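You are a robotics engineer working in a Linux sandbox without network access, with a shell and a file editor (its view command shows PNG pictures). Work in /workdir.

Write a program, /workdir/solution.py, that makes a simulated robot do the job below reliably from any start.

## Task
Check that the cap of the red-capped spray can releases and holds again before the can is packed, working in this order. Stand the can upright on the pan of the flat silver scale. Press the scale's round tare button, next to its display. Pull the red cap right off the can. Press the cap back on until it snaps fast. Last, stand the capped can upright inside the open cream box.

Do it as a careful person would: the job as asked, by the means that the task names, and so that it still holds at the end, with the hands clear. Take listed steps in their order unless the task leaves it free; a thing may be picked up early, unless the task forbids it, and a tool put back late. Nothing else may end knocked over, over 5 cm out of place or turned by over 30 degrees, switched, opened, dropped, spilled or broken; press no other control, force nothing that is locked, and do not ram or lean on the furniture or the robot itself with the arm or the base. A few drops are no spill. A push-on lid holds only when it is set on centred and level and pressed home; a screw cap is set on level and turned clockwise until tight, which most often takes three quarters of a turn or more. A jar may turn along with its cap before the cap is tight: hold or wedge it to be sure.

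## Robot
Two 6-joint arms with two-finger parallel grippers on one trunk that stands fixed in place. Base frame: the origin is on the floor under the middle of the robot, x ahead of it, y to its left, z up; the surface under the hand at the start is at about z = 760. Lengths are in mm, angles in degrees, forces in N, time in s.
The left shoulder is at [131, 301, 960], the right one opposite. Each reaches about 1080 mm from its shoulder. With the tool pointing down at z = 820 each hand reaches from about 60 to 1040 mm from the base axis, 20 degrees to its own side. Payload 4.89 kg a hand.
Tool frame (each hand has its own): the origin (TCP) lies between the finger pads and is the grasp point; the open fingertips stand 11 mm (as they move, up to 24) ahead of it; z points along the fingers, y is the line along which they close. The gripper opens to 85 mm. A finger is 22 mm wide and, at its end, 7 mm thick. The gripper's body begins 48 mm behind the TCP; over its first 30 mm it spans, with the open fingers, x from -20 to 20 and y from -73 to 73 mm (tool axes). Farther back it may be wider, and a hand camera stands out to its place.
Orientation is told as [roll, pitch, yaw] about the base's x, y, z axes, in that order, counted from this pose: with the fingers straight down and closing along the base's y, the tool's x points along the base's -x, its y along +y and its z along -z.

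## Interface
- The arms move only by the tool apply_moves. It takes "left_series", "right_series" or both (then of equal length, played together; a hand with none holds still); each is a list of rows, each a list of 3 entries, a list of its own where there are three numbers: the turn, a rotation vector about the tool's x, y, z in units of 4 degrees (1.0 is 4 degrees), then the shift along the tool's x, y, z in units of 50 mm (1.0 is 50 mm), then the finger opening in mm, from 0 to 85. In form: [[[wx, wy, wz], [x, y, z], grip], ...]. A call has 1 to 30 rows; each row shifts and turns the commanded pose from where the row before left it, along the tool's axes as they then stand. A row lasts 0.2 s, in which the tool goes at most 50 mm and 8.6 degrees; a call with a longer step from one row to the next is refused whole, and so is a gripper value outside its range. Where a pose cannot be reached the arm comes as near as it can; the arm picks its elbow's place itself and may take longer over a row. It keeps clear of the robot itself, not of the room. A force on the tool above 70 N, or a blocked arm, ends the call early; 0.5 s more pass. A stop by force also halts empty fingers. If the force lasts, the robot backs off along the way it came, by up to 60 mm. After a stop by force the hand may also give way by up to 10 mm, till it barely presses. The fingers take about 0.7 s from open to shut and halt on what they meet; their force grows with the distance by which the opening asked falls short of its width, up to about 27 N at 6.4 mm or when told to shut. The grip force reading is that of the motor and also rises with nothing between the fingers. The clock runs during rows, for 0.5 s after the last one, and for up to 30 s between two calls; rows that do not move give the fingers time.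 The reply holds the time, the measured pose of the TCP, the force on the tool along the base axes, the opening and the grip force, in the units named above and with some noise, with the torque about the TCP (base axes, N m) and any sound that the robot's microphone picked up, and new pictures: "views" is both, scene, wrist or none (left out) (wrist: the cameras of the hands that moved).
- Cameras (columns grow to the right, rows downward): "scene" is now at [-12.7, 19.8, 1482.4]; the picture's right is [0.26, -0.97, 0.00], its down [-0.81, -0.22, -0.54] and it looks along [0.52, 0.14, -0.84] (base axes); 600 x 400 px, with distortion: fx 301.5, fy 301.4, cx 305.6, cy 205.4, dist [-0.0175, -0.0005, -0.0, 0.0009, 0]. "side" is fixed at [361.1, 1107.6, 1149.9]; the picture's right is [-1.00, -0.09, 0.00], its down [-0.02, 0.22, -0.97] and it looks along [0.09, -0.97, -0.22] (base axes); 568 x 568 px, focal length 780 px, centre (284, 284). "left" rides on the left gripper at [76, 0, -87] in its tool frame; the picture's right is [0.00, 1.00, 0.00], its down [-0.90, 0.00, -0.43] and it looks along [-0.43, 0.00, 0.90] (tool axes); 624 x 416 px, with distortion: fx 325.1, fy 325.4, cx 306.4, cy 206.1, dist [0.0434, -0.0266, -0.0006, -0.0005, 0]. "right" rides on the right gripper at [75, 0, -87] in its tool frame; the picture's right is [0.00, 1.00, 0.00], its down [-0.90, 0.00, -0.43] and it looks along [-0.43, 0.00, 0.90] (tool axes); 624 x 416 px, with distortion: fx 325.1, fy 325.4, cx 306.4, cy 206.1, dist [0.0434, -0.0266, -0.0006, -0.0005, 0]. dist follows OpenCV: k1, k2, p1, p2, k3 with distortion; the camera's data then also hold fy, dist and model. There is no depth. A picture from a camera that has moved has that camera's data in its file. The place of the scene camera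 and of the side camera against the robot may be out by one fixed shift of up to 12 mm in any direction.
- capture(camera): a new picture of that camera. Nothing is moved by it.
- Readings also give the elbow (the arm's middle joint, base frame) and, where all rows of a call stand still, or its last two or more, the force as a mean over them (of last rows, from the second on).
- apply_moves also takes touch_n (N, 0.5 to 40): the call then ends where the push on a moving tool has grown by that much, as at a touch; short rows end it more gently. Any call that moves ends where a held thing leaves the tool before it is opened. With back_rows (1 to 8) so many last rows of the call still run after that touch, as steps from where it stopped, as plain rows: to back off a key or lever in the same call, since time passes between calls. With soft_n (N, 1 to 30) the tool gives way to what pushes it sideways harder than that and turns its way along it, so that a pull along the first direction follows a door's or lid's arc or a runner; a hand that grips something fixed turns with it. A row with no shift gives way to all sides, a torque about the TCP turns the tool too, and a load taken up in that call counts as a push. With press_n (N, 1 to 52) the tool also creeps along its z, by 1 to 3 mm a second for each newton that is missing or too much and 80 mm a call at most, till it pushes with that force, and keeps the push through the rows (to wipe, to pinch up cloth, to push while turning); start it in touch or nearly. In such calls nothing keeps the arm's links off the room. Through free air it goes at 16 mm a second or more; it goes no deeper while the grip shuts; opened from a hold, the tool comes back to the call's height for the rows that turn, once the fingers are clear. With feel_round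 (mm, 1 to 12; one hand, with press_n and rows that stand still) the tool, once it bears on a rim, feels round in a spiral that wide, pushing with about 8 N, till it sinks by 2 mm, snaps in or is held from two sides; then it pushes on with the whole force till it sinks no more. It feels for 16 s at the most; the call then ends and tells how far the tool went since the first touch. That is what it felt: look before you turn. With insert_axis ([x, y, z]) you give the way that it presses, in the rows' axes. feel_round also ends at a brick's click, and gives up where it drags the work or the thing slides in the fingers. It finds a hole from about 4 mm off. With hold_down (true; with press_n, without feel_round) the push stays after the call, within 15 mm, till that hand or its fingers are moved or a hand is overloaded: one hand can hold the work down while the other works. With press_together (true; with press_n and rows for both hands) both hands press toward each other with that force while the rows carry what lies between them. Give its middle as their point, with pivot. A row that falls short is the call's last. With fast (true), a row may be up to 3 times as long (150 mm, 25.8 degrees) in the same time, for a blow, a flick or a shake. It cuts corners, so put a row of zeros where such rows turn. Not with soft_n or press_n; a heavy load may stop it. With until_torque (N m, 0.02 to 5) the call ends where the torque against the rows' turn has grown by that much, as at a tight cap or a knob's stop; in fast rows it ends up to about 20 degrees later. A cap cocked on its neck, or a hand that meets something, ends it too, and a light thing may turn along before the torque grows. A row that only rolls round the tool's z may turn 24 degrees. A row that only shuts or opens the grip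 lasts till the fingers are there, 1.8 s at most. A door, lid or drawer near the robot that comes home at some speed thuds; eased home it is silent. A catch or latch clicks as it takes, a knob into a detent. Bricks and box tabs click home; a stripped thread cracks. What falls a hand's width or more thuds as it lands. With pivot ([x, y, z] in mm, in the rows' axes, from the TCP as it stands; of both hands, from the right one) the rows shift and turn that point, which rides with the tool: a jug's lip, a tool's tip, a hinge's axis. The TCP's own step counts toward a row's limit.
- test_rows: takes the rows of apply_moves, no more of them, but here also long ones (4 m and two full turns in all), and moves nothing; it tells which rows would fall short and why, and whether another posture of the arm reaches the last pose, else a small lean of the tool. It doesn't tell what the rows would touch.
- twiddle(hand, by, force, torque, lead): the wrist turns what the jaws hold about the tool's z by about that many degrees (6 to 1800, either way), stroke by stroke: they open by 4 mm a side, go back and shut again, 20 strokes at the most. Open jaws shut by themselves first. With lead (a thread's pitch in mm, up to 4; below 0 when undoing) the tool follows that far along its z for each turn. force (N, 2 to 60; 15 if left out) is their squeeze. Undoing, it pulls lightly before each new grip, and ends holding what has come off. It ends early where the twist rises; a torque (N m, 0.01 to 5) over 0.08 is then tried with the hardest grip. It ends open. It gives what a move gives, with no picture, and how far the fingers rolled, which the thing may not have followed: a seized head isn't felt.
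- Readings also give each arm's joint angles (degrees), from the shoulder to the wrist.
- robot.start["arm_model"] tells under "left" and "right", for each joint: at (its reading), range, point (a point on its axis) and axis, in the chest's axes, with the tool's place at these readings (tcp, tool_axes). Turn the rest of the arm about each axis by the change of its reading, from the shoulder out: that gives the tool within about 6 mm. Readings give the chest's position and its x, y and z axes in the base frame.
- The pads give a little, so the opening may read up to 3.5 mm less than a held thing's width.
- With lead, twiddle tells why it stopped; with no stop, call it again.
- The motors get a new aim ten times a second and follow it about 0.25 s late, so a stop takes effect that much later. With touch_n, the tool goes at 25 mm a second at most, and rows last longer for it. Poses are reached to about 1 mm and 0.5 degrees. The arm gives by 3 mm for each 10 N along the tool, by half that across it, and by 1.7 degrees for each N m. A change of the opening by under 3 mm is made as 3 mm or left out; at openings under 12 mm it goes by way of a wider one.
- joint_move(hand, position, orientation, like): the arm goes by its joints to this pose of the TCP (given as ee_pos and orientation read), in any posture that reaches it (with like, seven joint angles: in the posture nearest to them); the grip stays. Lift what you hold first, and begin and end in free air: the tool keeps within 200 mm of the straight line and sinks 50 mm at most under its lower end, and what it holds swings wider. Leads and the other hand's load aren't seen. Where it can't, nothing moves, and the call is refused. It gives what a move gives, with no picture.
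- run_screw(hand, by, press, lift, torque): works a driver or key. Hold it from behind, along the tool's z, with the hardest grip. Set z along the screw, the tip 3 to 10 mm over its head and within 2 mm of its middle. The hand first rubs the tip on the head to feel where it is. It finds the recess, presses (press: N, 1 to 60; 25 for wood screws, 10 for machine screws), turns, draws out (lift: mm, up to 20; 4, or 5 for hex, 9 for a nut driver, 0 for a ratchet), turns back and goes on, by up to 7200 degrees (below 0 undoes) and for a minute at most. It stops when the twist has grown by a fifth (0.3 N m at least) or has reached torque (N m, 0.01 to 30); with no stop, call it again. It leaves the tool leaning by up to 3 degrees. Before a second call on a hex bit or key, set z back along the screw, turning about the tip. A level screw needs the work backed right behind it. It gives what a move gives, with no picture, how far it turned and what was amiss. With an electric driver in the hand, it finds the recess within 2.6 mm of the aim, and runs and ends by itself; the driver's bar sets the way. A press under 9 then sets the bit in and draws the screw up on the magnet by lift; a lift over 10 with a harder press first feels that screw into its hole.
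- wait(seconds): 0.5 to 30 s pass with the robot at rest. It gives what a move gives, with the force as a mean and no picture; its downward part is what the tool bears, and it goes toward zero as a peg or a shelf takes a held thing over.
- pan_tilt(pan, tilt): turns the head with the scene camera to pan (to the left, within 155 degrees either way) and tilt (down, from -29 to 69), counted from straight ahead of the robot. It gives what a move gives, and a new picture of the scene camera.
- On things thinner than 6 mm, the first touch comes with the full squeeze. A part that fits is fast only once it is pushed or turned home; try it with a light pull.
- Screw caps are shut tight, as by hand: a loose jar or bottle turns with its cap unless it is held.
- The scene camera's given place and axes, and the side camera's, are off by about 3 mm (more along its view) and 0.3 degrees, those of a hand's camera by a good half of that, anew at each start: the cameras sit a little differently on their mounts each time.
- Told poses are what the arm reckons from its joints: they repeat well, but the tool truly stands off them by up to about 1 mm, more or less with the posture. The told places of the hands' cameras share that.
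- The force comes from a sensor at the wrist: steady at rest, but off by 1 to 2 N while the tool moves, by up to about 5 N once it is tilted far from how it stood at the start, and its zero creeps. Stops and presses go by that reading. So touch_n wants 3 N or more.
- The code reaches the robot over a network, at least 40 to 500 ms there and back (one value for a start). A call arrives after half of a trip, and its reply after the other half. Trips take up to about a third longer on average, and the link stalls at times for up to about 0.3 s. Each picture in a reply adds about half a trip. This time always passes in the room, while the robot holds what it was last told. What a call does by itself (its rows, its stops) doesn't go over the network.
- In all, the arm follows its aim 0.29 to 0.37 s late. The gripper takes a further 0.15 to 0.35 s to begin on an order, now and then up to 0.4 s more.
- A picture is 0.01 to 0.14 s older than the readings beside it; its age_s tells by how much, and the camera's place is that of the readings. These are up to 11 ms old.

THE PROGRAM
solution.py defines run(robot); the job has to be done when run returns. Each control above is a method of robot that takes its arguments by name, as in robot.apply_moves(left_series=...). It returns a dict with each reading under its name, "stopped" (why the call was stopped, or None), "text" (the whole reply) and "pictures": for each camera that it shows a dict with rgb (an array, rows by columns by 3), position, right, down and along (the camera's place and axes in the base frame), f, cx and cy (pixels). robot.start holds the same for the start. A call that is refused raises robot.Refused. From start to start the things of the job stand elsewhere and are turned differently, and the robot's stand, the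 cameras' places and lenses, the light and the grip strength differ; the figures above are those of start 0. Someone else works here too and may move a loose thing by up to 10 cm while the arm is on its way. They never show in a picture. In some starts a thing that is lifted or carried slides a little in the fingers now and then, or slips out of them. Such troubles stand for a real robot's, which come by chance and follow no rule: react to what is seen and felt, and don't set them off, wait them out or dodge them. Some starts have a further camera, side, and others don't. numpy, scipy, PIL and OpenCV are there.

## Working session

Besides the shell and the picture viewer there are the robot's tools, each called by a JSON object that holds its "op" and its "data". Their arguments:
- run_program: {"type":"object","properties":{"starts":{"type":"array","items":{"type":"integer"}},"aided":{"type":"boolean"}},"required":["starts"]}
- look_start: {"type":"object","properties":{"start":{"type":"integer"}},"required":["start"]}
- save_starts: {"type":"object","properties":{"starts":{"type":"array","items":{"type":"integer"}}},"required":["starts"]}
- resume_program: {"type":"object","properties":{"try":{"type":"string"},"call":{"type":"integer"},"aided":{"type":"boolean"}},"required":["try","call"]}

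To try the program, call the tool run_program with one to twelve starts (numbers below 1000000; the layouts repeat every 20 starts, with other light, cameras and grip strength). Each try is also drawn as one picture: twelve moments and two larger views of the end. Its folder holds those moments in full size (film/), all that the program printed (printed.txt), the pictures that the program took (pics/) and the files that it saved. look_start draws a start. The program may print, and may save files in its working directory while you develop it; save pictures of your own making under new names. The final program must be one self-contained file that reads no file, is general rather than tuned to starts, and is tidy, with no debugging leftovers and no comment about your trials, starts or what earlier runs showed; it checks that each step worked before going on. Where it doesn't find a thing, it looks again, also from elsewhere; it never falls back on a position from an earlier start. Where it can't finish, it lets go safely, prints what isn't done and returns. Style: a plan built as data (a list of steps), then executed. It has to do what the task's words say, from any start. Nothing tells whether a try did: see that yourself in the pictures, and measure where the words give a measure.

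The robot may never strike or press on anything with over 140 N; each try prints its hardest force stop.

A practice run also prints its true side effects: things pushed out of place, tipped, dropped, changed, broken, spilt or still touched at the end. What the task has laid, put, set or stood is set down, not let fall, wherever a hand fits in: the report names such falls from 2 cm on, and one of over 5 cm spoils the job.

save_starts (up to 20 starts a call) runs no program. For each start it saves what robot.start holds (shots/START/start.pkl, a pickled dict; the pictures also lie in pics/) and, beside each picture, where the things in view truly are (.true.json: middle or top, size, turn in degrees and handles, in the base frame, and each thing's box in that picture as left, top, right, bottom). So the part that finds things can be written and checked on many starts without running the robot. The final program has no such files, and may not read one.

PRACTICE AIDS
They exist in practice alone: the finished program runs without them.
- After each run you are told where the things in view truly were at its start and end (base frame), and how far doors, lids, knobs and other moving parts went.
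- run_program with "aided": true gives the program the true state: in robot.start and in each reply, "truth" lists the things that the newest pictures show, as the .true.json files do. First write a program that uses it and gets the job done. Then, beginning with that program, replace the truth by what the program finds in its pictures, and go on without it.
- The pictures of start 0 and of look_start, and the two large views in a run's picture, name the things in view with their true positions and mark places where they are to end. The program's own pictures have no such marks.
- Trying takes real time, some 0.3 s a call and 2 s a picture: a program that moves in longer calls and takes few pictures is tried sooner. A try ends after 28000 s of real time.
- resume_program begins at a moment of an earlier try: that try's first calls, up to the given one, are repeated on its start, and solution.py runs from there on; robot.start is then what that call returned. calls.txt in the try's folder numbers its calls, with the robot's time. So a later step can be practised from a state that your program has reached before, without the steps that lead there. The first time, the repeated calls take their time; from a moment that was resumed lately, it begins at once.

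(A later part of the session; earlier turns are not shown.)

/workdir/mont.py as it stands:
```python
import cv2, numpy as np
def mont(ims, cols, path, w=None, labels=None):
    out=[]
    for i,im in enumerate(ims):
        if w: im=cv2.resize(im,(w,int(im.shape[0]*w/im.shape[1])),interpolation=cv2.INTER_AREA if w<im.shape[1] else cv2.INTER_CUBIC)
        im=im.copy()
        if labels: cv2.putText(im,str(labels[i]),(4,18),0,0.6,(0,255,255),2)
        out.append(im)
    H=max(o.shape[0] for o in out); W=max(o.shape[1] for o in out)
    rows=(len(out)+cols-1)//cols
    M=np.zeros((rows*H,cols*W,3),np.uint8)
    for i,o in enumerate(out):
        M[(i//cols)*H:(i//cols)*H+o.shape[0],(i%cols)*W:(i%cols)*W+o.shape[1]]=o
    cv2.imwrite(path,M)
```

{"op": "run_program", "data": {"starts": [0,1,2,3,4,5], "aided": true}}

```text
start 0: the program ran to its end; ended at 131 s after 60 calls; force stops 0; side effects: none; picture: runs/003_start0/film.png
truly, at the start (base frame, mm): penetrating oil can middle [307.0, 282.0, 841.0], turned -118.0 degrees; kitchen scale pan top [518.0, 320.0, 778.0], turned -90.0 degrees; kitchen scale tare button middle [414.0, 265.0, 779.0], slid to -0.0 (shut 0.0, open 2.0); A-marked box top [571.0, -222.0, 763.0], turned 172.0 degrees; A-marked box front latch middle [710.0, -241.0, 911.0], turned to 165.0 degrees (shut 0.0, open 165.0); grey latch tongue middle [720.0, -242.0, 904.0], turned to 0.0 degrees (shut 0.0, open 20.0); A-marked box middle [571.0, -222.0, 848.0], turned 172.0 degrees; A-marked box rear latch middle [432.0, -203.0, 911.0], turned to 165.0 degrees (shut 0.0, open 165.0); grey latch tongue middle [422.0, -202.0, 904.0], turned to 0.0 degrees (shut 0.0, open 20.0); collar grip middle [846.0, -412.0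, 802.0], turned to -0.0 degrees (shut 0.0, open 40.0); collar grip middle [831.0, -383.0, 775.0], turned to -0.0 degrees (shut 0.0, open 40.0); spring collar middle [826.0, -420.0, 791.0], turned 163.0 degrees; spring collar middle [827.0, -407.0, 771.0], turned -134.0 degrees; collar grip middle [887.0, -431.0, 782.0], turned to -0.0 degrees (shut 0.0, open 40.0); collar grip middle [810.0, -501.0, 775.0], turned to -0.0 degrees (shut 0.0, open 40.0); spring collar middle [863.0, -436.0, 783.0], turned 154.0 degrees
truly, at the end (base frame, mm): penetrating oil can middle [571.0, -223.0, 844.0], turned -74.0 degrees; kitchen scale pan top [518.0, 320.0, 778.0], turned -90.0 degrees; kitchen scale tare button middle [414.0, 265.0, 779.0], slid to -0.0 (shut 0.0, open 2.0); kitchen scale middle [500.0, 320.0, 769.0], turned -90.0 degrees; lid middle [571.0, -223.0, 916.0], turned -75.0 degrees; A-marked box front latch middle [710.0, -241.0, 911.0], turned to 165.0 degrees (shut 0.0, open 165.0); A-marked box rear latch middle [432.0, -203.0, 911.0], turned to 165.0 degrees (shut 0.0, open 165.0); grey latch tongue middle [720.0, -242.0, 904.0], turned to 0.0 degrees (shut 0.0, open 20.0); grey latch tongue middle [422.0, -202.0, 904.0], turned to 0.0 degrees (shut 0.0, open 20.0); A-marked box middle [571.0, -222.0, 848.0], turned 172.0 degrees; loading pin middle [840.0, 320.0, 855.0], turned -70.0 degrees; 1.25 kg weight plate middle [878.0, 597.0, 785.0], turned 5.0 degrees; 2.5 kg weight plate middle [880.0, 600.0, 769.0], turned -65.0 degrees; collar grip middle [831.0, -383.0, 775.0], turned to -0.0 degrees (shut 0.0, open 40.0); collar grip middle [846.0, -412.0, 802.0], turned to -0.0 degrees (shut 0.0, open 40.0)
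truly, parts that move: kitchen scale tare button slides from 0 (shut) to 2 (open) mm: -0 at the start, -0 to 1.1 on the way, -0 at the end; A-marked box front latch turns from 0 (shut) to 165 (open) degrees: 165 at the start, 165 to 165 on the way, 165 at the end; grey latch tongue turns from 0 (shut) to 20 (open) degrees: 0 at the start, 0 to 0 on the way, 0 at the end; A-marked box rear latch turns from 0 (shut) to 165 (open) degrees: 165 at the start, 165 to 165 on the way, 165 at the end; grey latch tongue turns from 0 (shut) to 20 (open) degrees: 0 at the start, 0 to 0 on the way, 0 at the end; collar grip turns from 0 (shut) to 40 (open) degrees: -0 at the start, -0 to -0 on the way, -0 at the end; collar grip turns from 0 (shut) to 40 (open) degrees: -0 at the start, -0 to -0 on the way, -0 at the end; collar grip turns from 0 (shut) to 40 (open) degrees: -0 at the start, -0 to -0 on the way, -0 at the end
, 921.6] F [0.6, -2.5, 14.6] gap 66.0 27.3  | can [518.0, 320.0, 859.0] 0 lid [518.0, 320.0, 932.0] 0 box [571.0, -222.0] 172.0
push r t94.0 [518.4, 321.3, 921.5] F [-4.1, -1.4, 18.6] gap 66.0 26.7  | can [518.0, 320.0, 859.0] 0 lid [518.0, 320.0, 932.0] 0 box [571.0, -222.0] 172.0
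push r t95.7 [518.4, 321.4, 921.4] F [-4.2, -4.4, 23.5] gap 66.0 26.8  | can [518.0, 320.0, 859.0] 0 lid [518.0, 320.0, 932.0] 0 box [571.0, -222.0] 172.0
push r t97.4 [518.4, 321.4, 921.3] F [-3.7, -1.8, 27.9] gap 66.0 26.5  | can [518.0, 320.0, 859.0] 0 lid [518.0, 320.0, 932.0] 0 box [571.0, -222.0] 172.0
push r t99.1 [518.2, 321.5, 920.3] F [-4.9, -2.7, 33.1] gap 66.0 26.4  heard: snap | can [518.0, 320.0, 859.0] 0 lid [518.0, 320.0, 931.0] 0 box [571.0, -222.0] 172.0
relax r t102.2 [518.6, 321.5, 924.3] F [-0.8, 0.4, -21.2] gap 66.0 26.8  | can [518.0, 320.0, 863.0] 0 lid [518.0, 320.0, 935.0] 0 box [571.0, -222.0] 172.0
 l t106.3 [518.1, 319.9, 867.0] F [1.3, -0.6, -1.3] gap 85.2 0.1  | can [518.0, 319.0, 869.0] 0 lid [518.0, 320.0, 941.0] 0 box [571.0, -222.0] 172.0
side2 l t108.4 [550.7, 445.1, 870.9] F [1.0, -1.0, -1.2] gap 85.2 0.1  | can [518.0, 320.0, 869.0] 0 lid [518.0, 320.0, 941.0] 0 box [571.0, -222.0] 172.0
lift r t110.7 [518.0, 320.2, 951.1] F [-1.3, -0.9, -2.5] gap 66.0 26.6  | can [517.0, 319.0, 889.0] 0 lid [517.0, 319.0, 961.0] 0 box [571.0, -222.0] 172.0
raise r t113.9 [544.4, 220.6, 1127.0] F [-1.0, -0.3, -2.7] gap 66.0 27.1  | can [544.0, 219.0, 1065.0] 0 lid [544.0, 219.0, 1137.0] 0 box [571.0, -222.0] 172.0
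over box r t118.6 [571.1, -221.0, 1126.0] F [-0.8, -0.7, -2.9] gap 66.0 27.1  | can [571.0, -223.0, 1064.0] 0 lid [571.0, -223.0, 1136.0] 0 box [571.0, -222.0] 172.0
 r t120.3 [571.1, -221.0, 1126.0] F [-0.9, -0.8, -2.8] gap 66.0 27.0  | can [571.0, -223.0, 1064.0] 0 lid [571.0, -223.0, 1136.0] 0 box [571.0, -222.0] 172.0
in box r t123.1 [570.8, -221.0, 946.3] F [-1.5, -0.1, -1.5] gap 66.0 27.0  | can [571.0, -223.0, 885.0] 0 lid [571.0, -223.0, 957.0] 0 box [571.0, -222.0] 172.0
touch r t126.4 [571.1, -220.0, 906.4] F [-1.0, -0.8, -2.3] gap 66.0 26.7  | can [571.0, -222.0, 844.0] 0 lid [571.0, -222.0, 917.0] 0 box [571.0, -222.0] 172.0
open r t128.1 [571.1, -220.1, 906.5] F [-1.5, -0.5, 1.2] gap 85.2 0.2  | can [571.0, -223.0, 844.0] 0 lid [571.0, -223.0, 916.0] 0 box [571.0, -222.0] 172.0
packed r t130.2 [570.4, -220.4, 1101.2] F [-1.3, -0.3, 0.7] gap 85.2 0.0  | can [571.0, -223.0, 844.0] 0 lid [571.0, -223.0, 916.0] 0 box [571.0, -222.0] 172.0

start 1: the program ran to its end; ended at 137 s after 71 calls; force stops 0; side effects: lubricant tipped; picture: runs/003_start1/film.png
truly, at the start (base frame, mm): penetrating oil can middle [305.0, -101.0, 841.0], turned 124.0 degrees; kitchen scale pan top [518.0, 320.0, 778.0], turned -90.0 degrees; kitchen scale tare button middle [414.0, 265.0, 779.0], slid to -0.0 (shut 0.0, open 2.0); A-marked box top [552.0, -168.0, 763.0], turned 6.0 degrees; A-marked box front latch middle [412.0, -184.0, 911.0], turned to 165.0 degrees (shut 0.0, open 165.0); grey latch tongue middle [403.0, -185.0, 904.0], turned to 0.0 degrees (shut 0.0, open 20.0); A-marked box rear latch middle [692.0, -152.0, 911.0], turned to 165.0 degrees (shut 0.0, open 165.0); grey latch tongue middle [701.0, -151.0, 904.0], turned to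 0.0 degrees (shut 0.0, open 20.0); A-marked box middle [552.0, -168.0, 848.0], turned 6.0 degrees; lid middle [305.0, -101.0, 913.0], turned 124.0 degrees; kitchen scale middle [500.0, 320.0, 769.0], turned -90.0 degrees; loading pin middle [840.0, 320.0, 855.0], turned -70.0 degrees
truly, at the end (base frame, mm): penetrating oil can middle [357.0, 15.0, 793.0], turned 153.0 degrees; kitchen scale pan top [518.0, 320.0, 778.0], turned -90.0 degrees; kitchen scale tare button middle [414.0, 265.0, 779.0], slid to -0.0 (shut 0.0, open 2.0); A-marked box top [552.0, -168.0, 763.0], turned 6.0 degrees; lid middle [390.0, 79.0, 793.0], turned 153.0 degrees; kitchen scale middle [500.0, 320.0, 769.0], turned -90.0 degrees; A-marked box front latch middle [412.0, -184.0, 911.0], turned to 165.0 degrees (shut 0.0, open 165.0); A-marked box rear latch middle [692.0, -152.0, 911.0], turned to 165.0 degrees (shut 0.0, open 165.0); grey latch tongue middle [403.0, -185.0, 904.0], turned to 0.0 degrees (shut 0.0, open 20.0); grey latch tongue middle [701.0, -151.0, 904.0], turned to 0.0 degrees (shut 0.0, open 20.0); A-marked box middle [552.0, -168.0, 848.0], turned 6.0 degrees
truly, parts that move: kitchen scale tare button slides from 0 (shut) to 2 (open) mm: -0 at the start, -0 to 1.2 on the way, -0 at the end; A-marked box front latch turns from 0 (shut) to 165 (open) degrees: 165 at the start, 165 to 165 on the way, 165 at the end; grey latch tongue turns from 0 (shut) to 20 (open) degrees: 0 at the start, 0 to 0 on the way, 0 at the end; A-marked box rear latch turns from 0 (shut) to 165 (open) degrees: 165 at the start, 165 to 165 on the way, 165 at the end; grey latch tongue turns from 0 (shut) to 20 (open) degrees: 0 at the start, 0 to 0 on the way, 0 at the end; grey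 latch tongue turns from 0 (shut) to 20 (open) degrees: 0 at the start, 0 to 0 on the way, 0 at the end; grey strap end turns from 0 (shut) to 33 (open) degrees: -0 at the start, -0 to -0 on the way, -0 at the end; collar grip turns from 0 (shut) to 40 (open) degrees: -0 at the start, -0 to -0 on the way, -0 at the end
, 15.0, 793.0] 90 lid [390.0, 79.0, 793.0] 90 box [552.0, -168.0] 6.0
push r t103.6 [359.8, 24.8, 905.5] F [-0.5, 0.2, 1.0] gap 0.0 19.4  | can [357.0, 15.0, 793.0] 90 lid [390.0, 79.0, 793.0] 90 box [552.0, -168.0] 6.0
push r t105.1 [360.0, 25.0, 902.6] F [0.0, 0.3, 0.4] gap 0.0 18.8  | can [357.0, 15.0, 793.0] 90 lid [390.0, 79.0, 793.0] 90 box [552.0, -168.0] 6.0
push r t106.5 [359.9, 24.9, 899.5] F [0.0, -0.2, 0.7] gap 0.0 19.7  | can [357.0, 15.0, 793.0] 90 lid [390.0, 79.0, 793.0] 90 box [552.0, -168.0] 6.0
push r t108.0 [359.7, 25.0, 896.6] F [-0.3, -0.3, 0.5] gap 0.0 19.0  | can [357.0, 15.0, 793.0] 90 lid [390.0, 79.0, 793.0] 90 box [552.0, -168.0] 6.0
push r t109.4 [359.8, 25.2, 895.1] F [-1.0, -0.4, 4.0] gap 0.0 19.0  | can [357.0, 15.0, 793.0] 90 lid [390.0, 79.0, 793.0] 90 box [552.0, -168.0] 6.0
relax r t112.4 [359.8, 24.7, 929.4] F [-0.4, 0.1, -0.1] gap 0.0 19.7  | can [357.0, 15.0, 793.0] 90 lid [390.0, 79.0, 793.0] 90 box [552.0, -168.0] 6.0
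 l t114.7 [359.6, 23.9, 858.8] F [1.9, 2.2, 3.1] gap 85.2 0.0  | can [357.0, 15.0, 793.0] 90 lid [390.0, 79.0, 793.0] 90 box [552.0, -168.0] 6.0
side2 l t116.5 [393.3, 149.0, 870.3] F [1.2, 2.3, 2.4] gap 85.2 0.0  | can [357.0, 15.0, 793.0] 90 lid [390.0, 79.0, 793.0] 90 box [552.0, -168.0] 6.0
lift r t118.3 [359.7, 24.6, 950.0] F [-0.5, 0.4, 0.0] gap 0.0 19.9  | can [357.0, 15.0, 793.0] 90 lid [390.0, 79.0, 793.0] 90 box [552.0, -168.0] 6.0
raise r t121.3 [455.7, -76.2, 1125.3] F [-0.6, 0.4, 0.5] gap 0.0 19.3  | can [357.0, 15.0, 793.0] 90 lid [390.0, 79.0, 793.0] 90 box [552.0, -168.0] 6.0
over box r t126.3 [552.1, -167.7, 1124.8] F [-0.6, 0.0, -0.3] gap 0.0 19.9  | can [357.0, 15.0, 793.0] 90 lid [390.0, 79.0, 793.0] 90 box [552.0, -168.0] 6.0
 r t127.5 [552.1, -167.7, 1124.9] F [-0.7, 0.2, -0.4] gap 0.0 19.7  | can [357.0, 15.0, 793.0] 90 lid [390.0, 79.0, 793.0] 90 box [552.0, -168.0] 6.0
in box r t129.9 [552.6, -167.3, 945.5] F [-0.2, -0.5, -0.1] gap 0.0 19.5  | can [357.0, 15.0, 793.0] 90 lid [390.0, 79.0, 793.0] 90 box [552.0, -168.0] 6.0
touch r t132.8 [552.3, -167.9, 905.1] F [-0.1, -0.2, -0.1] gap 0.0 19.8  | can [357.0, 15.0, 793.0] 90 lid [390.0, 79.0, 793.0] 90 box [552.0, -168.0] 6.0
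open r t134.8 [552.2, -167.9, 905.0] F [-0.3, 0.1, 0.2] gap 85.2 0.0  | can [357.0, 15.0, 793.0] 90 lid [390.0, 79.0, 793.0] 90 box [552.0, -168.0] 6.0
packed r t136.6 [552.0, -168.1, 1100.1] F [-0.7, -0.1, -0.7] gap 85.2 0.0  | can [357.0, 15.0, 793.0] 90 lid [390.0, 79.0, 793.0] 90 box [552.0, -168.0] 6.0

start 2: the program ran to its end; ended at 104 s after 52 calls; force stops 1, the hardest at 70 N; side effects: none; picture: runs/003_start2/film.png
truly, at the start (base frame, mm): penetrating oil can middle [426.0, -62.0, 841.0], turned 4.0 degrees; kitchen scale pan top [518.0, 270.0, 778.0], turned -90.0 degrees; kitchen scale tare button middle [414.0, 215.0, 779.0], slid to -0.0 (shut 0.0, open 2.0); A-marked box top [531.0, -390.0, 763.0], turned 98.0 degrees; A-marked box rear latch middle [511.0, -251.0, 911.0], turned to 165.0 degrees (shut 0.0, open 165.0); grey latch tongue middle [509.0, -241.0, 904.0], turned to 0.0 degrees (shut 0.0, open 20.0); lid middle [426.0, -62.0, 913.0], turned 4.0 degrees; A-marked box middle [531.0, -390.0, 848.0], turned 98.0 degrees; kitchen scale middle [500.0, 270.0, 769.0], turned -90.0 degrees; A-marked box front latch middle [551.0, -529.0, 911.0], turned to 165.0 degrees (shut 0.0, open 165.0); grey latch tongue middle [553.0, -539.0, 904.0], turned to 0.0 degrees (shut 0.0, open 20.0); grey strap end middle [877.0, -156.0, 771.0], turned to -0.0 degrees (shut 0.0, open 33.0); loading pin middle [840.0, 270.0, 855.0], turned -70.0 degrees; A-marked box lid handle middle [912.0, -176.0, 771.0], slid to -0.0 (shut 0.0, open 22.0); A-marked box lid middle [912.0, -176.0, 768.0], turned -30.0 degrees; collar grip middle [831.0, -433.0, 775.0], turned to -0.0 degrees (shut 0.0, open 40.0)
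truly, at the end (base frame, mm): penetrating oil can middle [531.0, -391.0, 844.0], turned -25.0 degrees; kitchen scale pan top [518.0, 270.0, 778.0], turned -90.0 degrees; kitchen scale tare button middle [414.0, 215.0, 779.0], slid to -0.0 (shut 0.0, open 2.0); kitchen scale middle [500.0, 270.0, 769.0], turned -90.0 degrees; lid middle [531.0, -391.0, 916.0], turned -26.0 degrees; A-marked box front latch middle [551.0, -529.0, 911.0], turned to 165.0 degrees (shut 0.0, open 165.0); A-marked box rear latch middle [511.0, -251.0, 911.0], turned to 165.0 degrees (shut 0.0, open 165.0); grey latch tongue middle [553.0, -539.0, 904.0], turned to 0.0 degrees (shut 0.0, open 20.0); grey latch tongue middle [509.0, -241.0, 904.0], turned to 0.0 degrees (shut 0.0, open 20.0); A-marked box middle [531.0, -390.0, 848.0], turned 98.0 degrees; loading pin middle [840.0, 270.0, 855.0], turned -70.0 degrees; 1.25 kg weight plate middle [878.0, 547.0, 785.0], turned 5.0 degrees; 2.5 kg weight plate middle [880.0, 550.0, 769.0], turned -65.0 degrees; collar grip middle [846.0, -462.0, 802.0], turned to -0.0 degrees (shut 0.0, open 40.0); collar grip middle [831.0, -433.0, 775.0], turned to -0.0 degrees (shut 0.0, open 40.0); spring collar middle [826.0, -470.0, 791.0], turned 163.0 degrees
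truly, parts that move: kitchen scale tare button slides from 0 (shut) to 2 (open) mm: -0 at the start, -0 to 2 on the way, -0 at the end; A-marked box rear latch turns from 0 (shut) to 165 (open) degrees: 165 at the start, 165 to 165 on the way, 165 at the end; grey latch tongue turns from 0 (shut) to 20 (open) degrees: 0 at the start, 0 to 0 on the way, 0 at the end; A-marked box front latch turns from 0 (shut) to 165 (open) degrees: 165 at the start, 165 to 165 on the way, 165 at the end; grey latch tongue turns from 0 (shut) to 20 (open) degrees: 0 at the start, 0 to 0 on the way, 0 at the end; grey strap end turns from 0 (shut) to 33 (open) degrees: -0 at the start, -0 to -0 on the way, -0 at the end; A-marked box lid handle slides from 0 (shut) to 22 (open) mm: -0 at the start, -0 to -0 on the way, -0 at the end; collar grip turns from 0 (shut) to 40 (open) degrees: -0 at the start, -0 to -0 on the way, -0 at the end
 | can [519.0, 270.0, 859.0] 0 lid [518.0, 270.0, 943.0] 0 box [531.0, -390.0] 98.0
on r t71.2 [518.4, 270.1, 930.8] F [1.0, 0.0, 3.3] gap 64.8 42.5  | can [519.0, 270.0, 859.0] 0 lid [518.0, 270.0, 932.0] 0 box [531.0, -390.0] 98.0
push r t73.2 [518.4, 270.1, 930.8] F [2.2, 1.2, 5.2] gap 64.8 42.5  | can [519.0, 270.0, 859.0] 0 lid [519.0, 270.0, 932.0] 0 box [531.0, -390.0] 98.0
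push r t74.7 [518.6, 270.3, 930.6] F [1.2, 0.1, 12.5] gap 64.8 42.7  | can [519.0, 270.0, 859.0] 0 lid [519.0, 271.0, 932.0] 0 box [531.0, -390.0] 98.0
push r t76.3 [518.7, 270.3, 929.5] F [0.1, -0.9, 16.9] gap 64.8 42.2  heard: snap | can [519.0, 271.0, 859.0] 0 lid [519.0, 271.0, 931.0] 0 box [531.0, -390.0] 98.0
relax r t78.2 [518.5, 270.2, 929.6] F [1.7, 0.1, 3.1] gap 64.8 42.4  | can [519.0, 270.0, 859.0] 0 lid [519.0, 270.0, 931.0] 0 box [531.0, -390.0] 98.0
 l t80.7 [518.6, 269.8, 860.4] F [-0.5, 3.1, 0.4] gap 85.3 0.0  | can [519.0, 271.0, 859.0] 0 lid [519.0, 271.0, 931.0] 0 box [531.0, -390.0] 98.0
side2 l t82.6 [551.3, 394.8, 870.8] F [-0.9, 3.3, 0.3] gap 85.3 0.0  | can [519.0, 271.0, 859.0] 0 lid [519.0, 271.0, 931.0] 0 box [531.0, -390.0] 98.0
lift r t84.7 [518.5, 270.2, 948.9] F [1.2, -0.1, -4.2] gap 64.8 42.2  | can [519.0, 270.0, 878.0] 0 lid [519.0, 270.0, 950.0] 0 box [531.0, -390.0] 98.0
raise r t87.6 [525.6, 170.7, 1124.2] F [0.9, -0.5, -3.9] gap 64.8 42.9  | can [525.0, 171.0, 1053.0] 0 lid [526.0, 171.0, 1126.0] 0 box [531.0, -390.0] 98.0
over box r t93.0 [530.9, -389.6, 1124.4] F [1.1, -0.1, -3.7] gap 64.8 42.1  | can [531.0, -390.0, 1054.0] 0 lid [531.0, -390.0, 1126.0] 0 box [531.0, -390.0] 98.0
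 r t94.4 [530.9, -389.6, 1124.4] F [1.2, -0.2, -3.9] gap 64.8 42.2  | can [531.0, -390.0, 1054.0] 0 lid [531.0, -390.0, 1126.0] 0 box [531.0, -390.0] 98.0
in box r t97.0 [531.4, -389.5, 944.1] F [0.8, -0.2, -3.1] gap 64.8 42.1  | can [531.0, -390.0, 873.0] 0 lid [531.0, -390.0, 945.0] 0 box [531.0, -390.0] 98.0
touch r t100.0 [532.2, -389.9, 915.2] F [0.6, -0.3, -3.0] gap 64.8 42.6 stopped in row 10 (right hand): the force on the tool changed by as much as was asked; the | can [532.0, -390.0, 844.0] 0 lid [532.0, -390.0, 917.0] 0 box [531.0, -390.0] 98.0
open r t101.6 [532.1, -390.0, 915.3] F [0.6, 0.0, -0.2] gap 85.3 0.0  | can [531.0, -391.0, 844.0] 0 lid [531.0, -391.0, 916.0] 0 box [531.0, -390.0] 98.0
packed r t103.5 [530.0, -390.6, 1100.2] F [1.1, -0.2, -0.8] gap 85.3 0.1  | can [531.0, -391.0, 844.0] 0 lid [531.0, -391.0, 916.0] 0 box [531.0, -390.0] 98.0

start 3: the program ran to its end; ended at 92 s after 53 calls; force stops 0; side effects: none; picture: runs/003_start3/film.png
truly, at the start (base frame, mm): penetrating oil can middle [363.0, 116.0, 841.0], turned -39.0 degrees; kitchen scale pan top [518.0, 320.0, 778.0], turned -90.0 degrees; kitchen scale tare button middle [414.0, 265.0, 779.0], slid to -0.0 (shut 0.0, open 2.0); lid middle [363.0, 116.0, 913.0], turned -39.0 degrees; A-marked box rear latch middle [599.0, -300.0, 911.0], turned to 165.0 degrees (shut 0.0, open 165.0); A-marked box front latch middle [335.0, -202.0, 911.0], turned to 165.0 degrees (shut 0.0, open 165.0); grey latch tongue middle [608.0, -304.0, 904.0], turned to 0.0 degrees (shut 0.0, open 20.0); grey latch tongue middle [326.0, -198.0, 904.0], turned to 0.0 degrees (shut 0.0, open 20.0); A-marked box middle [467.0, -251.0, 848.0], turned -21.0 degrees; kitchen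 scale middle [500.0, 320.0, 769.0], turned -90.0 degrees
truly, at the end (base frame, mm): penetrating oil can middle [467.0, -253.0, 844.0], turned -10.0 degrees; kitchen scale pan top [518.0, 320.0, 778.0], turned -90.0 degrees; kitchen scale tare button middle [414.0, 265.0, 779.0], slid to -0.0 (shut 0.0, open 2.0); kitchen scale middle [500.0, 320.0, 769.0], turned -90.0 degrees; lid middle [467.0, -253.0, 916.0], turned -9.0 degrees; A-marked box rear latch middle [599.0, -300.0, 911.0], turned to 165.0 degrees (shut 0.0, open 165.0); A-marked box front latch middle [335.0, -202.0, 911.0], turned to 165.0 degrees (shut 0.0, open 165.0); grey latch tongue middle [608.0, -304.0, 904.0], turned to 0.0 degrees (shut 0.0, open 20.0); grey latch tongue middle [326.0, -198.0, 904.0], turned to 0.0 degrees (shut 0.0, open 20.0); A-marked box middle [467.0, -251.0, 848.0], turned -21.0 degrees; loading pin middle [840.0, 320.0, 855.0], turned -70.0 degrees; 1.25 kg weight plate middle [878.0, 597.0, 785.0], turned 5.0 degrees; 2.5 kg weight plate middle [880.0, 600.0, 769.0], turned -65.0 degrees
truly, parts that move: kitchen scale tare button slides from 0 (shut) to 2 (open) mm: -0 at the start, -0 to 1.1 on the way, -0 at the end; A-marked box rear latch turns from 0 (shut) to 165 (open) degrees: 165 at the start, 165 to 165 on the way, 165 at the end; A-marked box front latch turns from 0 (shut) to 165 (open) degrees: 165 at the start, 165 to 165 on the way, 165 at the end; grey latch tongue turns from 0 (shut) to 20 (open) degrees: 0 at the start, 0 to 0 on the way, 0 at the end; grey latch tongue turns from 0 (shut) to 20 (open) degrees: 0 at the start, 0 to 0 on the way, 0 at the end; collar grip turns from 0 (shut) to 40 (open) degrees: -0 at the start, -0 to -0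 on the way, -0 at the end; collar grip turns from 0 (shut) to 40 (open) degrees: -0 at the start, -0 to -0 on the way, -0 at the end
321.0, 859.0] 0 lid [518.0, 321.0, 942.0] 0 box [467.0, -251.0] -21.0
on r t64.7 [518.4, 322.4, 933.7] F [-1.1, 0.8, 4.6] gap 64.7 43.1  | can [517.0, 321.0, 859.0] 0 lid [518.0, 321.0, 932.0] 0 box [467.0, -251.0] -21.0
push r t66.2 [518.4, 322.6, 933.7] F [1.2, 1.4, 7.0] gap 64.7 43.7  | can [518.0, 321.0, 859.0] 0 lid [518.0, 321.0, 932.0] 0 box [467.0, -251.0] -21.0
push r t67.5 [518.4, 322.4, 933.5] F [0.5, 2.4, 13.5] gap 64.7 43.5  | can [518.0, 321.0, 859.0] 0 lid [518.0, 321.0, 932.0] 1 box [467.0, -251.0] -21.0
push r t68.9 [518.2, 322.3, 932.7] F [-1.7, -0.6, 18.2] gap 64.7 43.7  heard: snap | can [518.0, 321.0, 859.0] 0 lid [518.0, 321.0, 931.0] 0 box [467.0, -251.0] -21.0
relax r t70.7 [518.4, 322.0, 932.7] F [-0.7, 1.4, 2.5] gap 64.7 43.9  | can [518.0, 321.0, 859.0] 0 lid [518.0, 321.0, 931.0] 0 box [467.0, -251.0] -21.0
 l t72.2 [517.7, 320.9, 858.4] F [3.5, -3.0, 5.1] gap 85.1 0.0  | can [518.0, 321.0, 859.0] 0 lid [518.0, 321.0, 931.0] 0 box [467.0, -251.0] -21.0
side2 l t73.9 [551.1, 446.5, 868.9] F [3.6, -3.1, 4.7] gap 85.1 0.0  | can [518.0, 321.0, 859.0] 0 lid [518.0, 321.0, 931.0] 0 box [467.0, -251.0] -21.0
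lift r t75.7 [518.4, 322.0, 951.2] F [-0.2, 1.0, -3.2] gap 64.7 43.1  | can [518.0, 320.0, 878.0] 0 lid [518.0, 320.0, 950.0] 0 box [467.0, -251.0] -21.0
raise r t78.3 [492.6, 220.8, 1126.1] F [0.0, 1.4, -3.3] gap 64.7 43.0  | can [492.0, 219.0, 1052.0] 0 lid [491.0, 219.0, 1124.0] 0 box [467.0, -251.0] -21.0
over box r t82.9 [466.3, -251.0, 1124.8] F [-0.4, 1.1, -2.9] gap 64.7 43.4  | can [466.0, -253.0, 1051.0] 1 lid [466.0, -253.0, 1123.0] 1 box [467.0, -251.0] -21.0
 r t84.0 [466.3, -250.9, 1124.8] F [-0.4, 1.1, -2.9] gap 64.7 42.9  | can [466.0, -253.0, 1051.0] 1 lid [466.0, -253.0, 1123.0] 1 box [467.0, -251.0] -21.0
in box r t86.3 [466.3, -250.0, 945.5] F [-0.2, 0.8, -2.7] gap 64.7 42.9  | can [466.0, -252.0, 871.0] 1 lid [466.0, -252.0, 943.0] 1 box [467.0, -251.0] -21.0
touch r t88.8 [466.4, -249.6, 918.7] F [-0.3, 1.1, -1.7] gap 64.7 43.0 stopped in row 9 (right hand): the force on the tool changed by as much as was asked; the  | can [466.0, -252.0, 844.0] 0 lid [466.0, -252.0, 917.0] 0 box [467.0, -251.0] -21.0
open r t90.3 [466.4, -249.6, 918.7] F [-0.2, 1.0, 0.9] gap 85.1 0.1  | can [467.0, -253.0, 844.0] 0 lid [467.0, -253.0, 916.0] 0 box [467.0, -251.0] -21.0
packed r t92.1 [466.8, -251.5, 1100.0] F [-0.4, 0.6, -0.3] gap 85.1 0.1  | can [467.0, -253.0, 844.0] 0 lid [467.0, -253.0, 916.0] 0 box [467.0, -251.0] -21.0

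start 4: the program ran to its end; ended at 94 s after 52 calls; force stops 0; side effects: none; picture: runs/003_start4/film.png
truly, at the start (base frame, mm): penetrating oil can middle [330.0, 68.0, 841.0], turned 92.0 degrees; kitchen scale pan top [568.0, 320.0, 778.0], turned -90.0 degrees; kitchen scale tare button middle [464.0, 265.0, 779.0], slid to -0.0 (shut 0.0, open 2.0); A-marked box top [523.0, -148.0, 763.0], turned -85.0 degrees; A-marked box front latch middle [510.0, -8.0, 911.0], turned to 165.0 degrees (shut 0.0, open 165.0); grey latch tongue middle [509.0, 2.0, 904.0], turned to 0.0 degrees (shut 0.0, open 20.0); lid middle [330.0, 68.0, 913.0], turned 92.0 degrees; kitchen scale middle [550.0, 320.0, 769.0], turned -90.0 degrees; A-marked box middle [523.0, -148.0, 848.0], turned -85.0 degrees; A-marked box rear latch middle [536.0, -288.0, 911.0], turned to 165.0 degrees (shut 0.0, open 165.0); grey latch tongue middle [537.0, -298.0, 904.0], turned to 0.0 degrees (shut 0.0, open 20.0); loading pin middle [890.0, 320.0, 855.0], turned -70.0 degrees
truly, at the end (base frame, mm): penetrating oil can middle [523.0, -147.0, 844.0], turned 61.0 degrees; kitchen scale pan top [568.0, 320.0, 778.0], turned -90.0 degrees; kitchen scale tare button middle [464.0, 265.0, 779.0], slid to -0.0 (shut 0.0, open 2.0); kitchen scale middle [550.0, 320.0, 769.0], turned -90.0 degrees; lid middle [523.0, -147.0, 916.0], turned 61.0 degrees; A-marked box front latch middle [510.0, -8.0, 911.0], turned to 165.0 degrees (shut 0.0, open 165.0); A-marked box rear latch middle [536.0, -288.0, 911.0], turned to 165.0 degrees (shut 0.0, open 165.0); grey latch tongue middle [509.0, 2.0, 904.0], turned to 0.0 degrees (shut 0.0, open 20.0); grey latch tongue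 middle [537.0, -298.0, 904.0], turned to 0.0 degrees (shut 0.0, open 20.0); A-marked box middle [523.0, -148.0, 848.0], turned -85.0 degrees; loading pin middle [890.0, 320.0, 855.0], turned -70.0 degrees; 1.25 kg weight plate middle [928.0, 597.0, 785.0], turned 5.0 degrees; 2.5 kg weight plate middle [930.0, 600.0, 769.0], turned -65.0 degrees
truly, parts that move: kitchen scale tare button slides from 0 (shut) to 2 (open) mm: -0 at the start, -0 to 1.6 on the way, -0 at the end; A-marked box front latch turns from 0 (shut) to 165 (open) degrees: 165 at the start, 165 to 165 on the way, 165 at the end; grey latch tongue turns from 0 (shut) to 20 (open) degrees: 0 at the start, 0 to 0 on the way, 0 at the end; A-marked box rear latch turns from 0 (shut) to 165 (open) degrees: 165 at the start, 165 to 165 on the way, 165 at the end; grey latch tongue turns from 0 (shut) to 20 (open) degrees: 0 at the start, 0 to 0 on the way, 0 at the end; grey latch tongue turns from 0 (shut) to 20 (open) degrees: 0 at the start, 0 to 0 on the way, 0 at the end; grey strap end turns from 0 (shut) to 33 (open) degrees: -0 at the start, -0 to -0 on the way, -0 at the end
, 859.0] 0 lid [567.0, 320.0, 943.0] 0 box [523.0, -148.0] -85.0
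on r t66.2 [567.6, 320.0, 929.9] F [-0.5, -0.8, 3.3] gap 64.7 19.6  | can [568.0, 320.0, 859.0] 0 lid [567.0, 320.0, 932.0] 0 box [523.0, -148.0] -85.0
push r t67.9 [567.6, 320.0, 929.9] F [0.2, -0.3, 6.4] gap 64.7 20.0  | can [568.0, 320.0, 859.0] 0 lid [567.0, 320.0, 932.0] 0 box [523.0, -148.0] -85.0
push r t69.3 [567.7, 320.1, 929.7] F [-0.6, -0.1, 11.3] gap 64.7 19.8  | can [568.0, 320.0, 859.0] 0 lid [568.0, 320.0, 932.0] 0 box [523.0, -148.0] -85.0
push r t70.7 [567.9, 320.4, 928.6] F [-1.6, -2.5, 14.0] gap 64.7 19.5  heard: snap | can [568.0, 320.0, 859.0] 0 lid [568.0, 320.0, 931.0] 0 box [523.0, -148.0] -85.0
relax r t72.5 [568.0, 320.3, 928.6] F [-1.3, -2.4, 0.4] gap 64.7 19.9  | can [568.0, 320.0, 859.0] 0 lid [568.0, 320.0, 931.0] 0 box [523.0, -148.0] -85.0
 l t74.1 [567.6, 319.7, 859.3] F [0.4, 0.6, 0.4] gap 85.1 0.0  | can [568.0, 320.0, 859.0] 0 lid [568.0, 320.0, 931.0] 0 box [523.0, -148.0] -85.0
side2 l t75.9 [600.8, 444.8, 870.4] F [0.2, 0.4, -0.3] gap 85.1 0.0  | can [568.0, 320.0, 859.0] 0 lid [568.0, 320.0, 931.0] 0 box [523.0, -148.0] -85.0
lift r t77.8 [568.2, 320.2, 948.7] F [-0.7, -0.6, -4.5] gap 64.7 20.0  | can [568.0, 320.0, 879.0] 0 lid [568.0, 320.0, 951.0] 0 box [523.0, -148.0] -85.0
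raise r t80.5 [545.4, 220.4, 1123.0] F [-0.1, -0.1, -4.4] gap 64.7 19.1  | can [545.0, 220.0, 1053.0] 0 lid [545.0, 220.0, 1125.0] 0 box [523.0, -148.0] -85.0
over box r t84.5 [522.8, -147.6, 1123.6] F [0.3, 0.1, -3.6] gap 64.7 20.0  | can [523.0, -147.0, 1054.0] 0 lid [523.0, -148.0, 1126.0] 0 box [523.0, -148.0] -85.0
 r t85.6 [522.9, -147.6, 1123.6] F [-0.1, -0.2, -3.6] gap 64.7 19.3  | can [523.0, -147.0, 1054.0] 0 lid [523.0, -148.0, 1126.0] 0 box [523.0, -148.0] -85.0
in box r t88.0 [522.9, -147.5, 944.2] F [0.1, 0.0, -3.0] gap 64.7 20.0  | can [523.0, -147.0, 874.0] 0 lid [523.0, -147.0, 947.0] 0 box [523.0, -148.0] -85.0
touch r t90.7 [523.8, -147.4, 914.2] F [0.0, 0.3, -2.8] gap 64.7 20.3 stopped in row 10 (right hand): the force on the tool changed by as much as was asked; the | can [524.0, -147.0, 844.0] 0 lid [524.0, -147.0, 916.0] 0 box [523.0, -148.0] -85.0
open r t92.1 [522.8, -147.7, 914.2] F [-0.3, 0.0, -0.5] gap 85.1 0.1  | can [523.0, -147.0, 844.0] 0 lid [523.0, -147.0, 916.0] 0 box [523.0, -148.0] -85.0
packed r t94.0 [522.4, -148.4, 1100.4] F [0.0, 0.0, -1.3] gap 85.1 0.0  | can [523.0, -147.0, 844.0] 0 lid [523.0, -147.0, 916.0] 0 box [523.0, -148.0] -85.0

start 5: the program ran to its end; ended at 120 s after 69 calls; force stops 0; side effects: lubricant tipped; picture: runs/003_start5/film.png
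truly, at the start (base frame, mm): penetrating oil can middle [538.0, 94.0, 841.0], turned -7.0 degrees; kitchen scale pan top [568.0, 270.0, 778.0], turned -90.0 degrees; kitchen scale tare button middle [464.0, 215.0, 779.0], slid to -0.0 (shut 0.0, open 2.0); A-marked box top [520.0, -194.0, 763.0], turned 69.0 degrees; A-marked box rear latch middle [571.0, -63.0, 911.0], turned to 165.0 degrees (shut 0.0, open 165.0); grey latch tongue middle [575.0, -54.0, 904.0], turned to 0.0 degrees (shut 0.0, open 20.0); A-marked box front latch middle [469.0, -325.0, 911.0], turned to 165.0 degrees (shut 0.0, open 165.0); A-marked box middle [520.0, -194.0, 848.0], turned 69.0 degrees; grey latch tongue middle [465.0, -334.0, 904.0], turned to 0.0 degrees (shut 0.0, open 20.0); lid middle [538.0, 94.0, 913.0], turned -7.0 degrees; kitchen scale middle [550.0, 270.0, 769.0], turned -90.0 degrees; loading pin middle [890.0, 270.0, 855.0], turned -70.0 degrees
truly, at the end (base frame, mm): penetrating oil can middle [585.0, 207.0, 811.0], turned 0.0 degrees; kitchen scale pan top [568.0, 270.0, 778.0], turned -90.0 degrees; kitchen scale tare button middle [464.0, 215.0, 779.0], slid to -0.0 (shut 0.0, open 2.0); A-marked box top [520.0, -194.0, 763.0], turned 69.0 degrees; lid middle [586.0, 279.0, 811.0], turned 0.0 degrees; kitchen scale middle [550.0, 270.0, 769.0], turned -90.0 degrees; A-marked box front latch middle [469.0, -325.0, 911.0], turned to 165.0 degrees (shut 0.0, open 165.0); A-marked box rear latch middle [571.0, -63.0, 911.0], turned to 165.0 degrees (shut 0.0, open 165.0); grey latch tongue middle [465.0, -334.0, 904.0], turned to 0.0 degrees (shut 0.0, open 20.0); grey latch tongue middle [575.0, -54.0, 904.0], turned to 0.0 degrees (shut 0.0, open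 20.0); A-marked box middle [520.0, -194.0, 848.0], turned 69.0 degrees; loading pin middle [890.0, 270.0, 855.0], turned -70.0 degrees; 1.25 kg weight plate middle [928.0, 547.0, 785.0], turned 5.0 degrees; 2.5 kg weight plate middle [930.0, 550.0, 769.0], turned -65.0 degrees
truly, parts that move: kitchen scale tare button slides from 0 (shut) to 2 (open) mm: -0 at the start, -0 to 1.1 on the way, -0 at the end; A-marked box rear latch turns from 0 (shut) to 165 (open) degrees: 165 at the start, 165 to 165 on the way, 165 at the end; grey latch tongue turns from 0 (shut) to 20 (open) degrees: 0 at the start, 0 to 0 on the way, 0 at the end; A-marked box front latch turns from 0 (shut) to 165 (open) degrees: 165 at the start, 165 to 165 on the way, 165 at the end; grey latch tongue turns from 0 (shut) to 20 (open) degrees: 0 at the start, 0 to 0 on the way, 0 at the end; grey latch tongue turns from 0 (shut) to 20 (open) degrees: 0 at the start, 0 to 0 on the way, 0 at the end; grey strap end turns from 0 (shut) to 33 (open) degrees: -0 at the start, -0 to -0 on the way, -0 at the end
811.0] 90 box [520.0, -194.0] 69.0
push r t87.9 [589.3, 219.4, 906.1] F [0.1, 0.7, 0.6] gap 0.0 26.4  | can [585.0, 207.0, 811.0] 90 lid [586.0, 279.0, 811.0] 90 box [520.0, -194.0] 69.0
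push r t89.3 [589.2, 219.4, 903.1] F [0.0, 0.5, 0.5] gap 0.0 27.0  | can [585.0, 207.0, 811.0] 90 lid [586.0, 279.0, 811.0] 90 box [520.0, -194.0] 69.0
push r t90.9 [589.0, 219.3, 900.7] F [0.5, 0.2, 0.4] gap 0.0 26.2  | can [585.0, 207.0, 811.0] 90 lid [586.0, 279.0, 811.0] 90 box [520.0, -194.0] 69.0
push r t92.3 [589.0, 219.5, 897.8] F [0.3, 0.0, 0.2] gap 0.0 26.7  | can [585.0, 207.0, 811.0] 90 lid [586.0, 279.0, 811.0] 90 box [520.0, -194.0] 69.0
push r t93.8 [589.2, 219.3, 894.7] F [0.0, 0.1, 0.4] gap 0.0 26.5  | can [585.0, 207.0, 811.0] 90 lid [586.0, 279.0, 811.0] 90 box [520.0, -194.0] 69.0
relax r t96.9 [589.0, 219.1, 930.5] F [0.8, 0.3, -0.6] gap 0.0 26.4  | can [585.0, 207.0, 811.0] 90 lid [586.0, 279.0, 811.0] 90 box [520.0, -194.0] 69.0
 l t99.2 [587.6, 220.3, 858.6] F [-1.0, -0.6, 1.6] gap 84.8 0.0  | can [585.0, 207.0, 811.0] 90 lid [586.0, 279.0, 811.0] 90 box [520.0, -194.0] 69.0
side2 l t101.1 [621.6, 345.7, 870.1] F [-1.9, -1.4, 1.8] gap 84.8 0.0  | can [585.0, 207.0, 811.0] 90 lid [586.0, 279.0, 811.0] 90 box [520.0, -194.0] 69.0
lift r t103.0 [588.9, 219.1, 950.4] F [0.5, 0.4, 0.0] gap 0.0 26.5  | can [585.0, 207.0, 811.0] 90 lid [586.0, 279.0, 811.0] 90 box [520.0, -194.0] 69.0
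raise r t105.8 [554.7, 119.2, 1124.6] F [0.5, 0.4, -0.3] gap 0.0 26.2  | can [585.0, 207.0, 811.0] 90 lid [586.0, 279.0, 811.0] 90 box [520.0, -194.0] 69.0
over box r t109.4 [520.6, -195.1, 1124.4] F [0.4, 0.2, 0.2] gap 0.0 27.1  | can [585.0, 207.0, 811.0] 90 lid [586.0, 279.0, 811.0] 90 box [520.0, -194.0] 69.0
 r t110.6 [520.6, -195.0, 1124.4] F [0.3, 0.1, 0.4] gap 0.0 26.7  | can [585.0, 207.0, 811.0] 90 lid [586.0, 279.0, 811.0] 90 box [520.0, -194.0] 69.0
in box r t113.0 [519.7, -195.1, 944.9] F [0.8, 0.4, 0.6] gap 0.0 26.4  | can [585.0, 207.0, 811.0] 90 lid [586.0, 279.0, 811.0] 90 box [520.0, -194.0] 69.0
touch r t116.0 [520.5, -194.9, 905.4] F [0.4, -0.3, 0.5] gap 0.0 26.3  | can [585.0, 207.0, 811.0] 90 lid [586.0, 279.0, 811.0] 90 box [520.0, -194.0] 69.0
open r t118.0 [520.5, -194.9, 905.5] F [0.3, -0.2, 0.5] gap 84.8 0.1  | can [585.0, 207.0, 811.0] 90 lid [586.0, 279.0, 811.0] 90 box [520.0, -194.0] 69.0
packed r t119.8 [520.7, -194.6, 1100.0] F [1.1, -0.7, -0.1] gap 84.8 0.0  | can [585.0, 207.0, 811.0] 90 lid [586.0, 279.0, 811.0] 90 box [520.0, -194.0] 69.0
```

```bash
cd /workdir/runs; f(){ sed -e 's/ box .*//' -e 's/\.0\b//g' -e 's/, /,/g' -e 's/stopped in row/ST/' "$@" | cut -c1-210; }; for s in 1 5; do echo == $s; sed -n 4,13p 003_start$s/printed.txt | f; done; echo == 2; grep -n -B1 -A2 -E 'stopped' 003_start2/printed.txt | head -12| f; echo == 0;  grep -E '^(shut|pull|off|on|back)' 003_start0/printed.txt | f; for s in 2 3 4; do grep -E '^pull' 003_start$s/printed.txt | tail -2| f; done
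```

```text
== 1
look can l t8.7 [304.1,-101.1,1060.1] F [0.4,1.2,0.7] gap 85.2 0  | can [305,-101,841] 0 lid [305,-101,913] 0
look can2 l t10 [305.2,-100.4,979.4] F [-0.5,0.3,0.7] gap 85.2 0  | can [305,-101,841] 0 lid [305,-101,913] 0
 l t11.1 [305.1,-100.2,979.4] F [-0.4,0,0.8] gap 85.2 0.2  | can [305,-101,841] 0 lid [305,-101,913] 0
down l t12.5 [305,-100.8,907.2] F [0.2,-0.6,-0.1] gap 85.2 0.1  | can [305,-101,841] 0 lid [305,-101,913] 0
shut l t14.6 [304.9,-100.7,907.6] F [0.9,-0.4,0.5] gap 65.2 25.4  | can [305,-101,841] 0 lid [305,-101,913] 0
lift l t16.6 [305,-100.6,949.7] F [0.3,0.7,-3.2] gap 65.2 25.3  | can [305,-101,883] 0 lid [305,-101,955] 0
carry l t18.7 [381.5,50.7,949.8] F [-0.7,-0.1,-0.2] gap 0 21 ST 6 (left hand): the held thing left the tool; the commanded pose is now the  | can [379,13,803] 83 lid [411,77,812] 83
touch l t36.4 [521.5,322.4,911.3] F [-0.7,0.7,0.6] gap 0 20.9  | can [360,24,793] 90 lid [394,88,793] 90
open l t38.2 [521.4,322.4,911.3] F [-0.6,0.8,0.7] gap 84.8 0.1  | can [360,24,793] 90 lid [394,88,793] 90
placed l t39.6 [521.8,322.2,1016] F [0.1,0.6,0.1] gap 84.8 0  | can [360,24,793] 90 lid [394,88,793] 90
== 5
look can l t7.6 [538,94.3,1060.3] F [0.2,0.6,0.2] gap 85.2 0.2  | can [538,94,841] 0 lid [538,94,913] 0
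look can2 l t9 [538.1,94.1,980.5] F [0.1,0.1,0.3] gap 85.2 0.1  | can [538,94,841] 0 lid [538,94,913] 0
 l t10.1 [538,94.1,980.7] F [-0.2,0.1,0.1] gap 85.2 0.2  | can [538,94,841] 0 lid [538,94,913] 0
down l t11.5 [537.8,93.6,908.8] F [0.1,0.4,-0.2] gap 85.2 0.1  | can [538,94,841] 0 lid [538,94,913] 0
shut l t13.9 [538,94.3,908.8] F [0.7,0.9,-0.2] gap 65.2 32.3  | can [538,93,841] 0 lid [538,93,913] 0
lift l t15.9 [538.1,93.9,950.6] F [0,-0.2,-3.5] gap 65.2 32.5  | can [538,93,883] 0 lid [538,93,955] 0
carry l t18 [563.8,244.6,949.8] F [0.4,-0.2,0] gap 0 26.7 ST 6 (left hand): the held thing left the tool; the commanded pose is now the  | can [574,220,811] 90 lid [576,292,811] 90
touch l t21.1 [568.6,269.8,914.9] F [0.3,0,0.4] gap 0 26.3  | can [588,220,811] 90 lid [590,292,811] 90
open l t23.1 [568.5,269.8,914.8] F [0.2,0.2,0.3] gap 84.8 0  | can [588,220,811] 90 lid [590,292,811] 90
placed l t24.5 [567.9,269.6,1019.4] F [-0.2,0.4,-0.3] gap 84.8 0.1  | can [588,220,811] 90 lid [590,292,811] 90
== 2
10-carry l t21.6 [517.5,270.6,950.3] F [-0.8,-0.1,-3.4] gap 65.9 42.5  | can [518,270,883] 0 lid [518,270,955] 0
11:touch l t24.2 [518.1,270.4,926.4] F [0.2,-0.2,-1.5] gap 65.9 43 ST 8 (left hand): the force on the tool changed by as much as was asked; the c | can [518,270,859] 0 lid [518,270,931] 0
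12-open l t25.8 [518,270.4,926.5] F [0.2,-0.2,0.4] gap 85.3 0.1  | can [518,270,859] 0 lid [518,270,931] 0
13-placed l t27.3 [517.4,269.7,1019.4] F [-0.7,0.3,0] gap 85.3 0.1  | can [518,270,859] 0 lid [518,270,931] 0
--
16- l t32.8 [413.3,214.9,815] F [-0.6,0.2,-0.3] gap 0 33.1  | can [518,270,859] 0 lid [518,270,931] 0
17:press l t35.1 [413.3,214.8,801.9] F [-2.2,-0.2,2.7] gap 0 32.8 ST 7 (left hand): the force on the tool passed its limit at 70 N (the readings heard: click | can [518,270,859] 0 lid [518,270,931] 0
18-after btn l t36.4 [414,215.8,850.2] F [-0.7,0.4,-0.3] gap 0 33  | can [518,270,859] 0 lid [518,270,931] 0
19-up l t41.1 [414,215.6,1020] F [-0.7,0.1,-0.7] gap 85.3 0.1  | can [518,270,859] 0 lid [518,270,931] 0
--
42-in
43:touch r t100 [532.2,-389.9,915.2] F [0.6,-0.3,-3] gap 64.8 42.6 ST 10 (right hand): the force on the tool changed by as much as was asked; the | can [532,-390,844] 0 lid [532,-390,917] 0
== 0
shut l t17.2 [307.1,281.7,908.7] F [0.2,-0.1,-0.2] gap 65.2 26  | can [307,282,841] 0 lid [307,282,913] 0
shut l t55.4 [517.7,320.1,859.4] F [1.4,-0.2,-1.6] gap 65.2 27  | can [518,320,859] 0 lid [518,320,931] 0
shut r t66.8 [518,321,931.2] F [-0.1,-0.8,1.1] gap 66 26.7  | can [518,320,859] 0 lid [518,320,931] 0
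pull r t69.5 [518.3,321.1,931.9] F [-0.7,-1.9,-5.4] gap 66 26.6  | can [518,320,859] 0 lid [518,320,931] 0
pull r t71.2 [518.4,321.3,933] F [-0.4,-1.9,-12.3] gap 66 26.4  | can [518,320,860] 0 lid [518,320,933] 0
pull r t73 [518.1,320.5,940.4] F [-0.8,-0.8,0.4] gap 66 26.5  heard: pop | can [518,320,859] 0 lid [518,319,940] 0
off r t75.2 [518,321,995.8] F [-0.5,-0.2,-0.6] gap 66 27  | can [518,320,859] 0 lid [518,320,995] 0
back r t78.4 [518.3,321.1,942.7] F [-0.6,-0.4,0.5] gap 66 26.9  | can [518,320,859] 0 lid [518,320,942] 0
on r t81.2 [518.4,321,932.2] F [-0.6,-0.3,3.3] gap 66 26.7  | can [518,320,859] 0 lid [518,320,932] 0
pull r t62.3 [518.6,270,929.8] F [-0.7,0.4,-8.6] gap 64.8 42.2  | can [518,270,859] 0 lid [519,270,931] 0
pull r t63.9 [518.8,270,935.7] F [1.1,-0.1,-1] gap 64.8 42.5  heard: pop | can [519,270,859] 0 lid [519,270,937] 0
pull r t56.3 [519,322.1,933.8] F [-2.3,4.4,-8] gap 64.7 43.6  | can [518,320,860] 0 lid [518,320,932] 0
pull r t58.6 [518.5,322.1,941.1] F [0.1,0.8,-0.4] gap 64.7 43.1  heard: pop | can [517,321,859] 0 lid [518,321,939] 0
pull r t58.4 [568.1,319.8,929.2] F [-0.9,-1.8,-4.7] gap 64.7 19.1  | can [568,320,859] 0 lid [568,320,931] 0
pull r t59.8 [567.7,320.5,934.7] F [-0.3,-0.7,-1.5] gap 64.7 20.2  heard: pop | can [568,320,859] 0 lid [567,320,937] 0
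```

```bash
cd /workdir; cat > logs.py <<'E'
import pickle,glob
from mont import *
def log(run): return pickle.load(open(f'runs/{run}/log.pkl','rb'))
def bgr(p): return p['rgb'][:,:,::-1].copy()
E
python3 -c "
from logs import *
ims=[];lab=[]
for s in (0,2,3,4):
    for tag,pics,T,r in log(f'003_start{s}'):
        if tag in ('look box','look scale','look can','over box'):
            c='right' if 'box' in tag else 'left'
            ims.append(bgr(pics[c])); lab.append(f'{s} {tag}')
mont(ims,4,'v/m.png',w=400,labels=lab)
"
```

```text
(no output)
```

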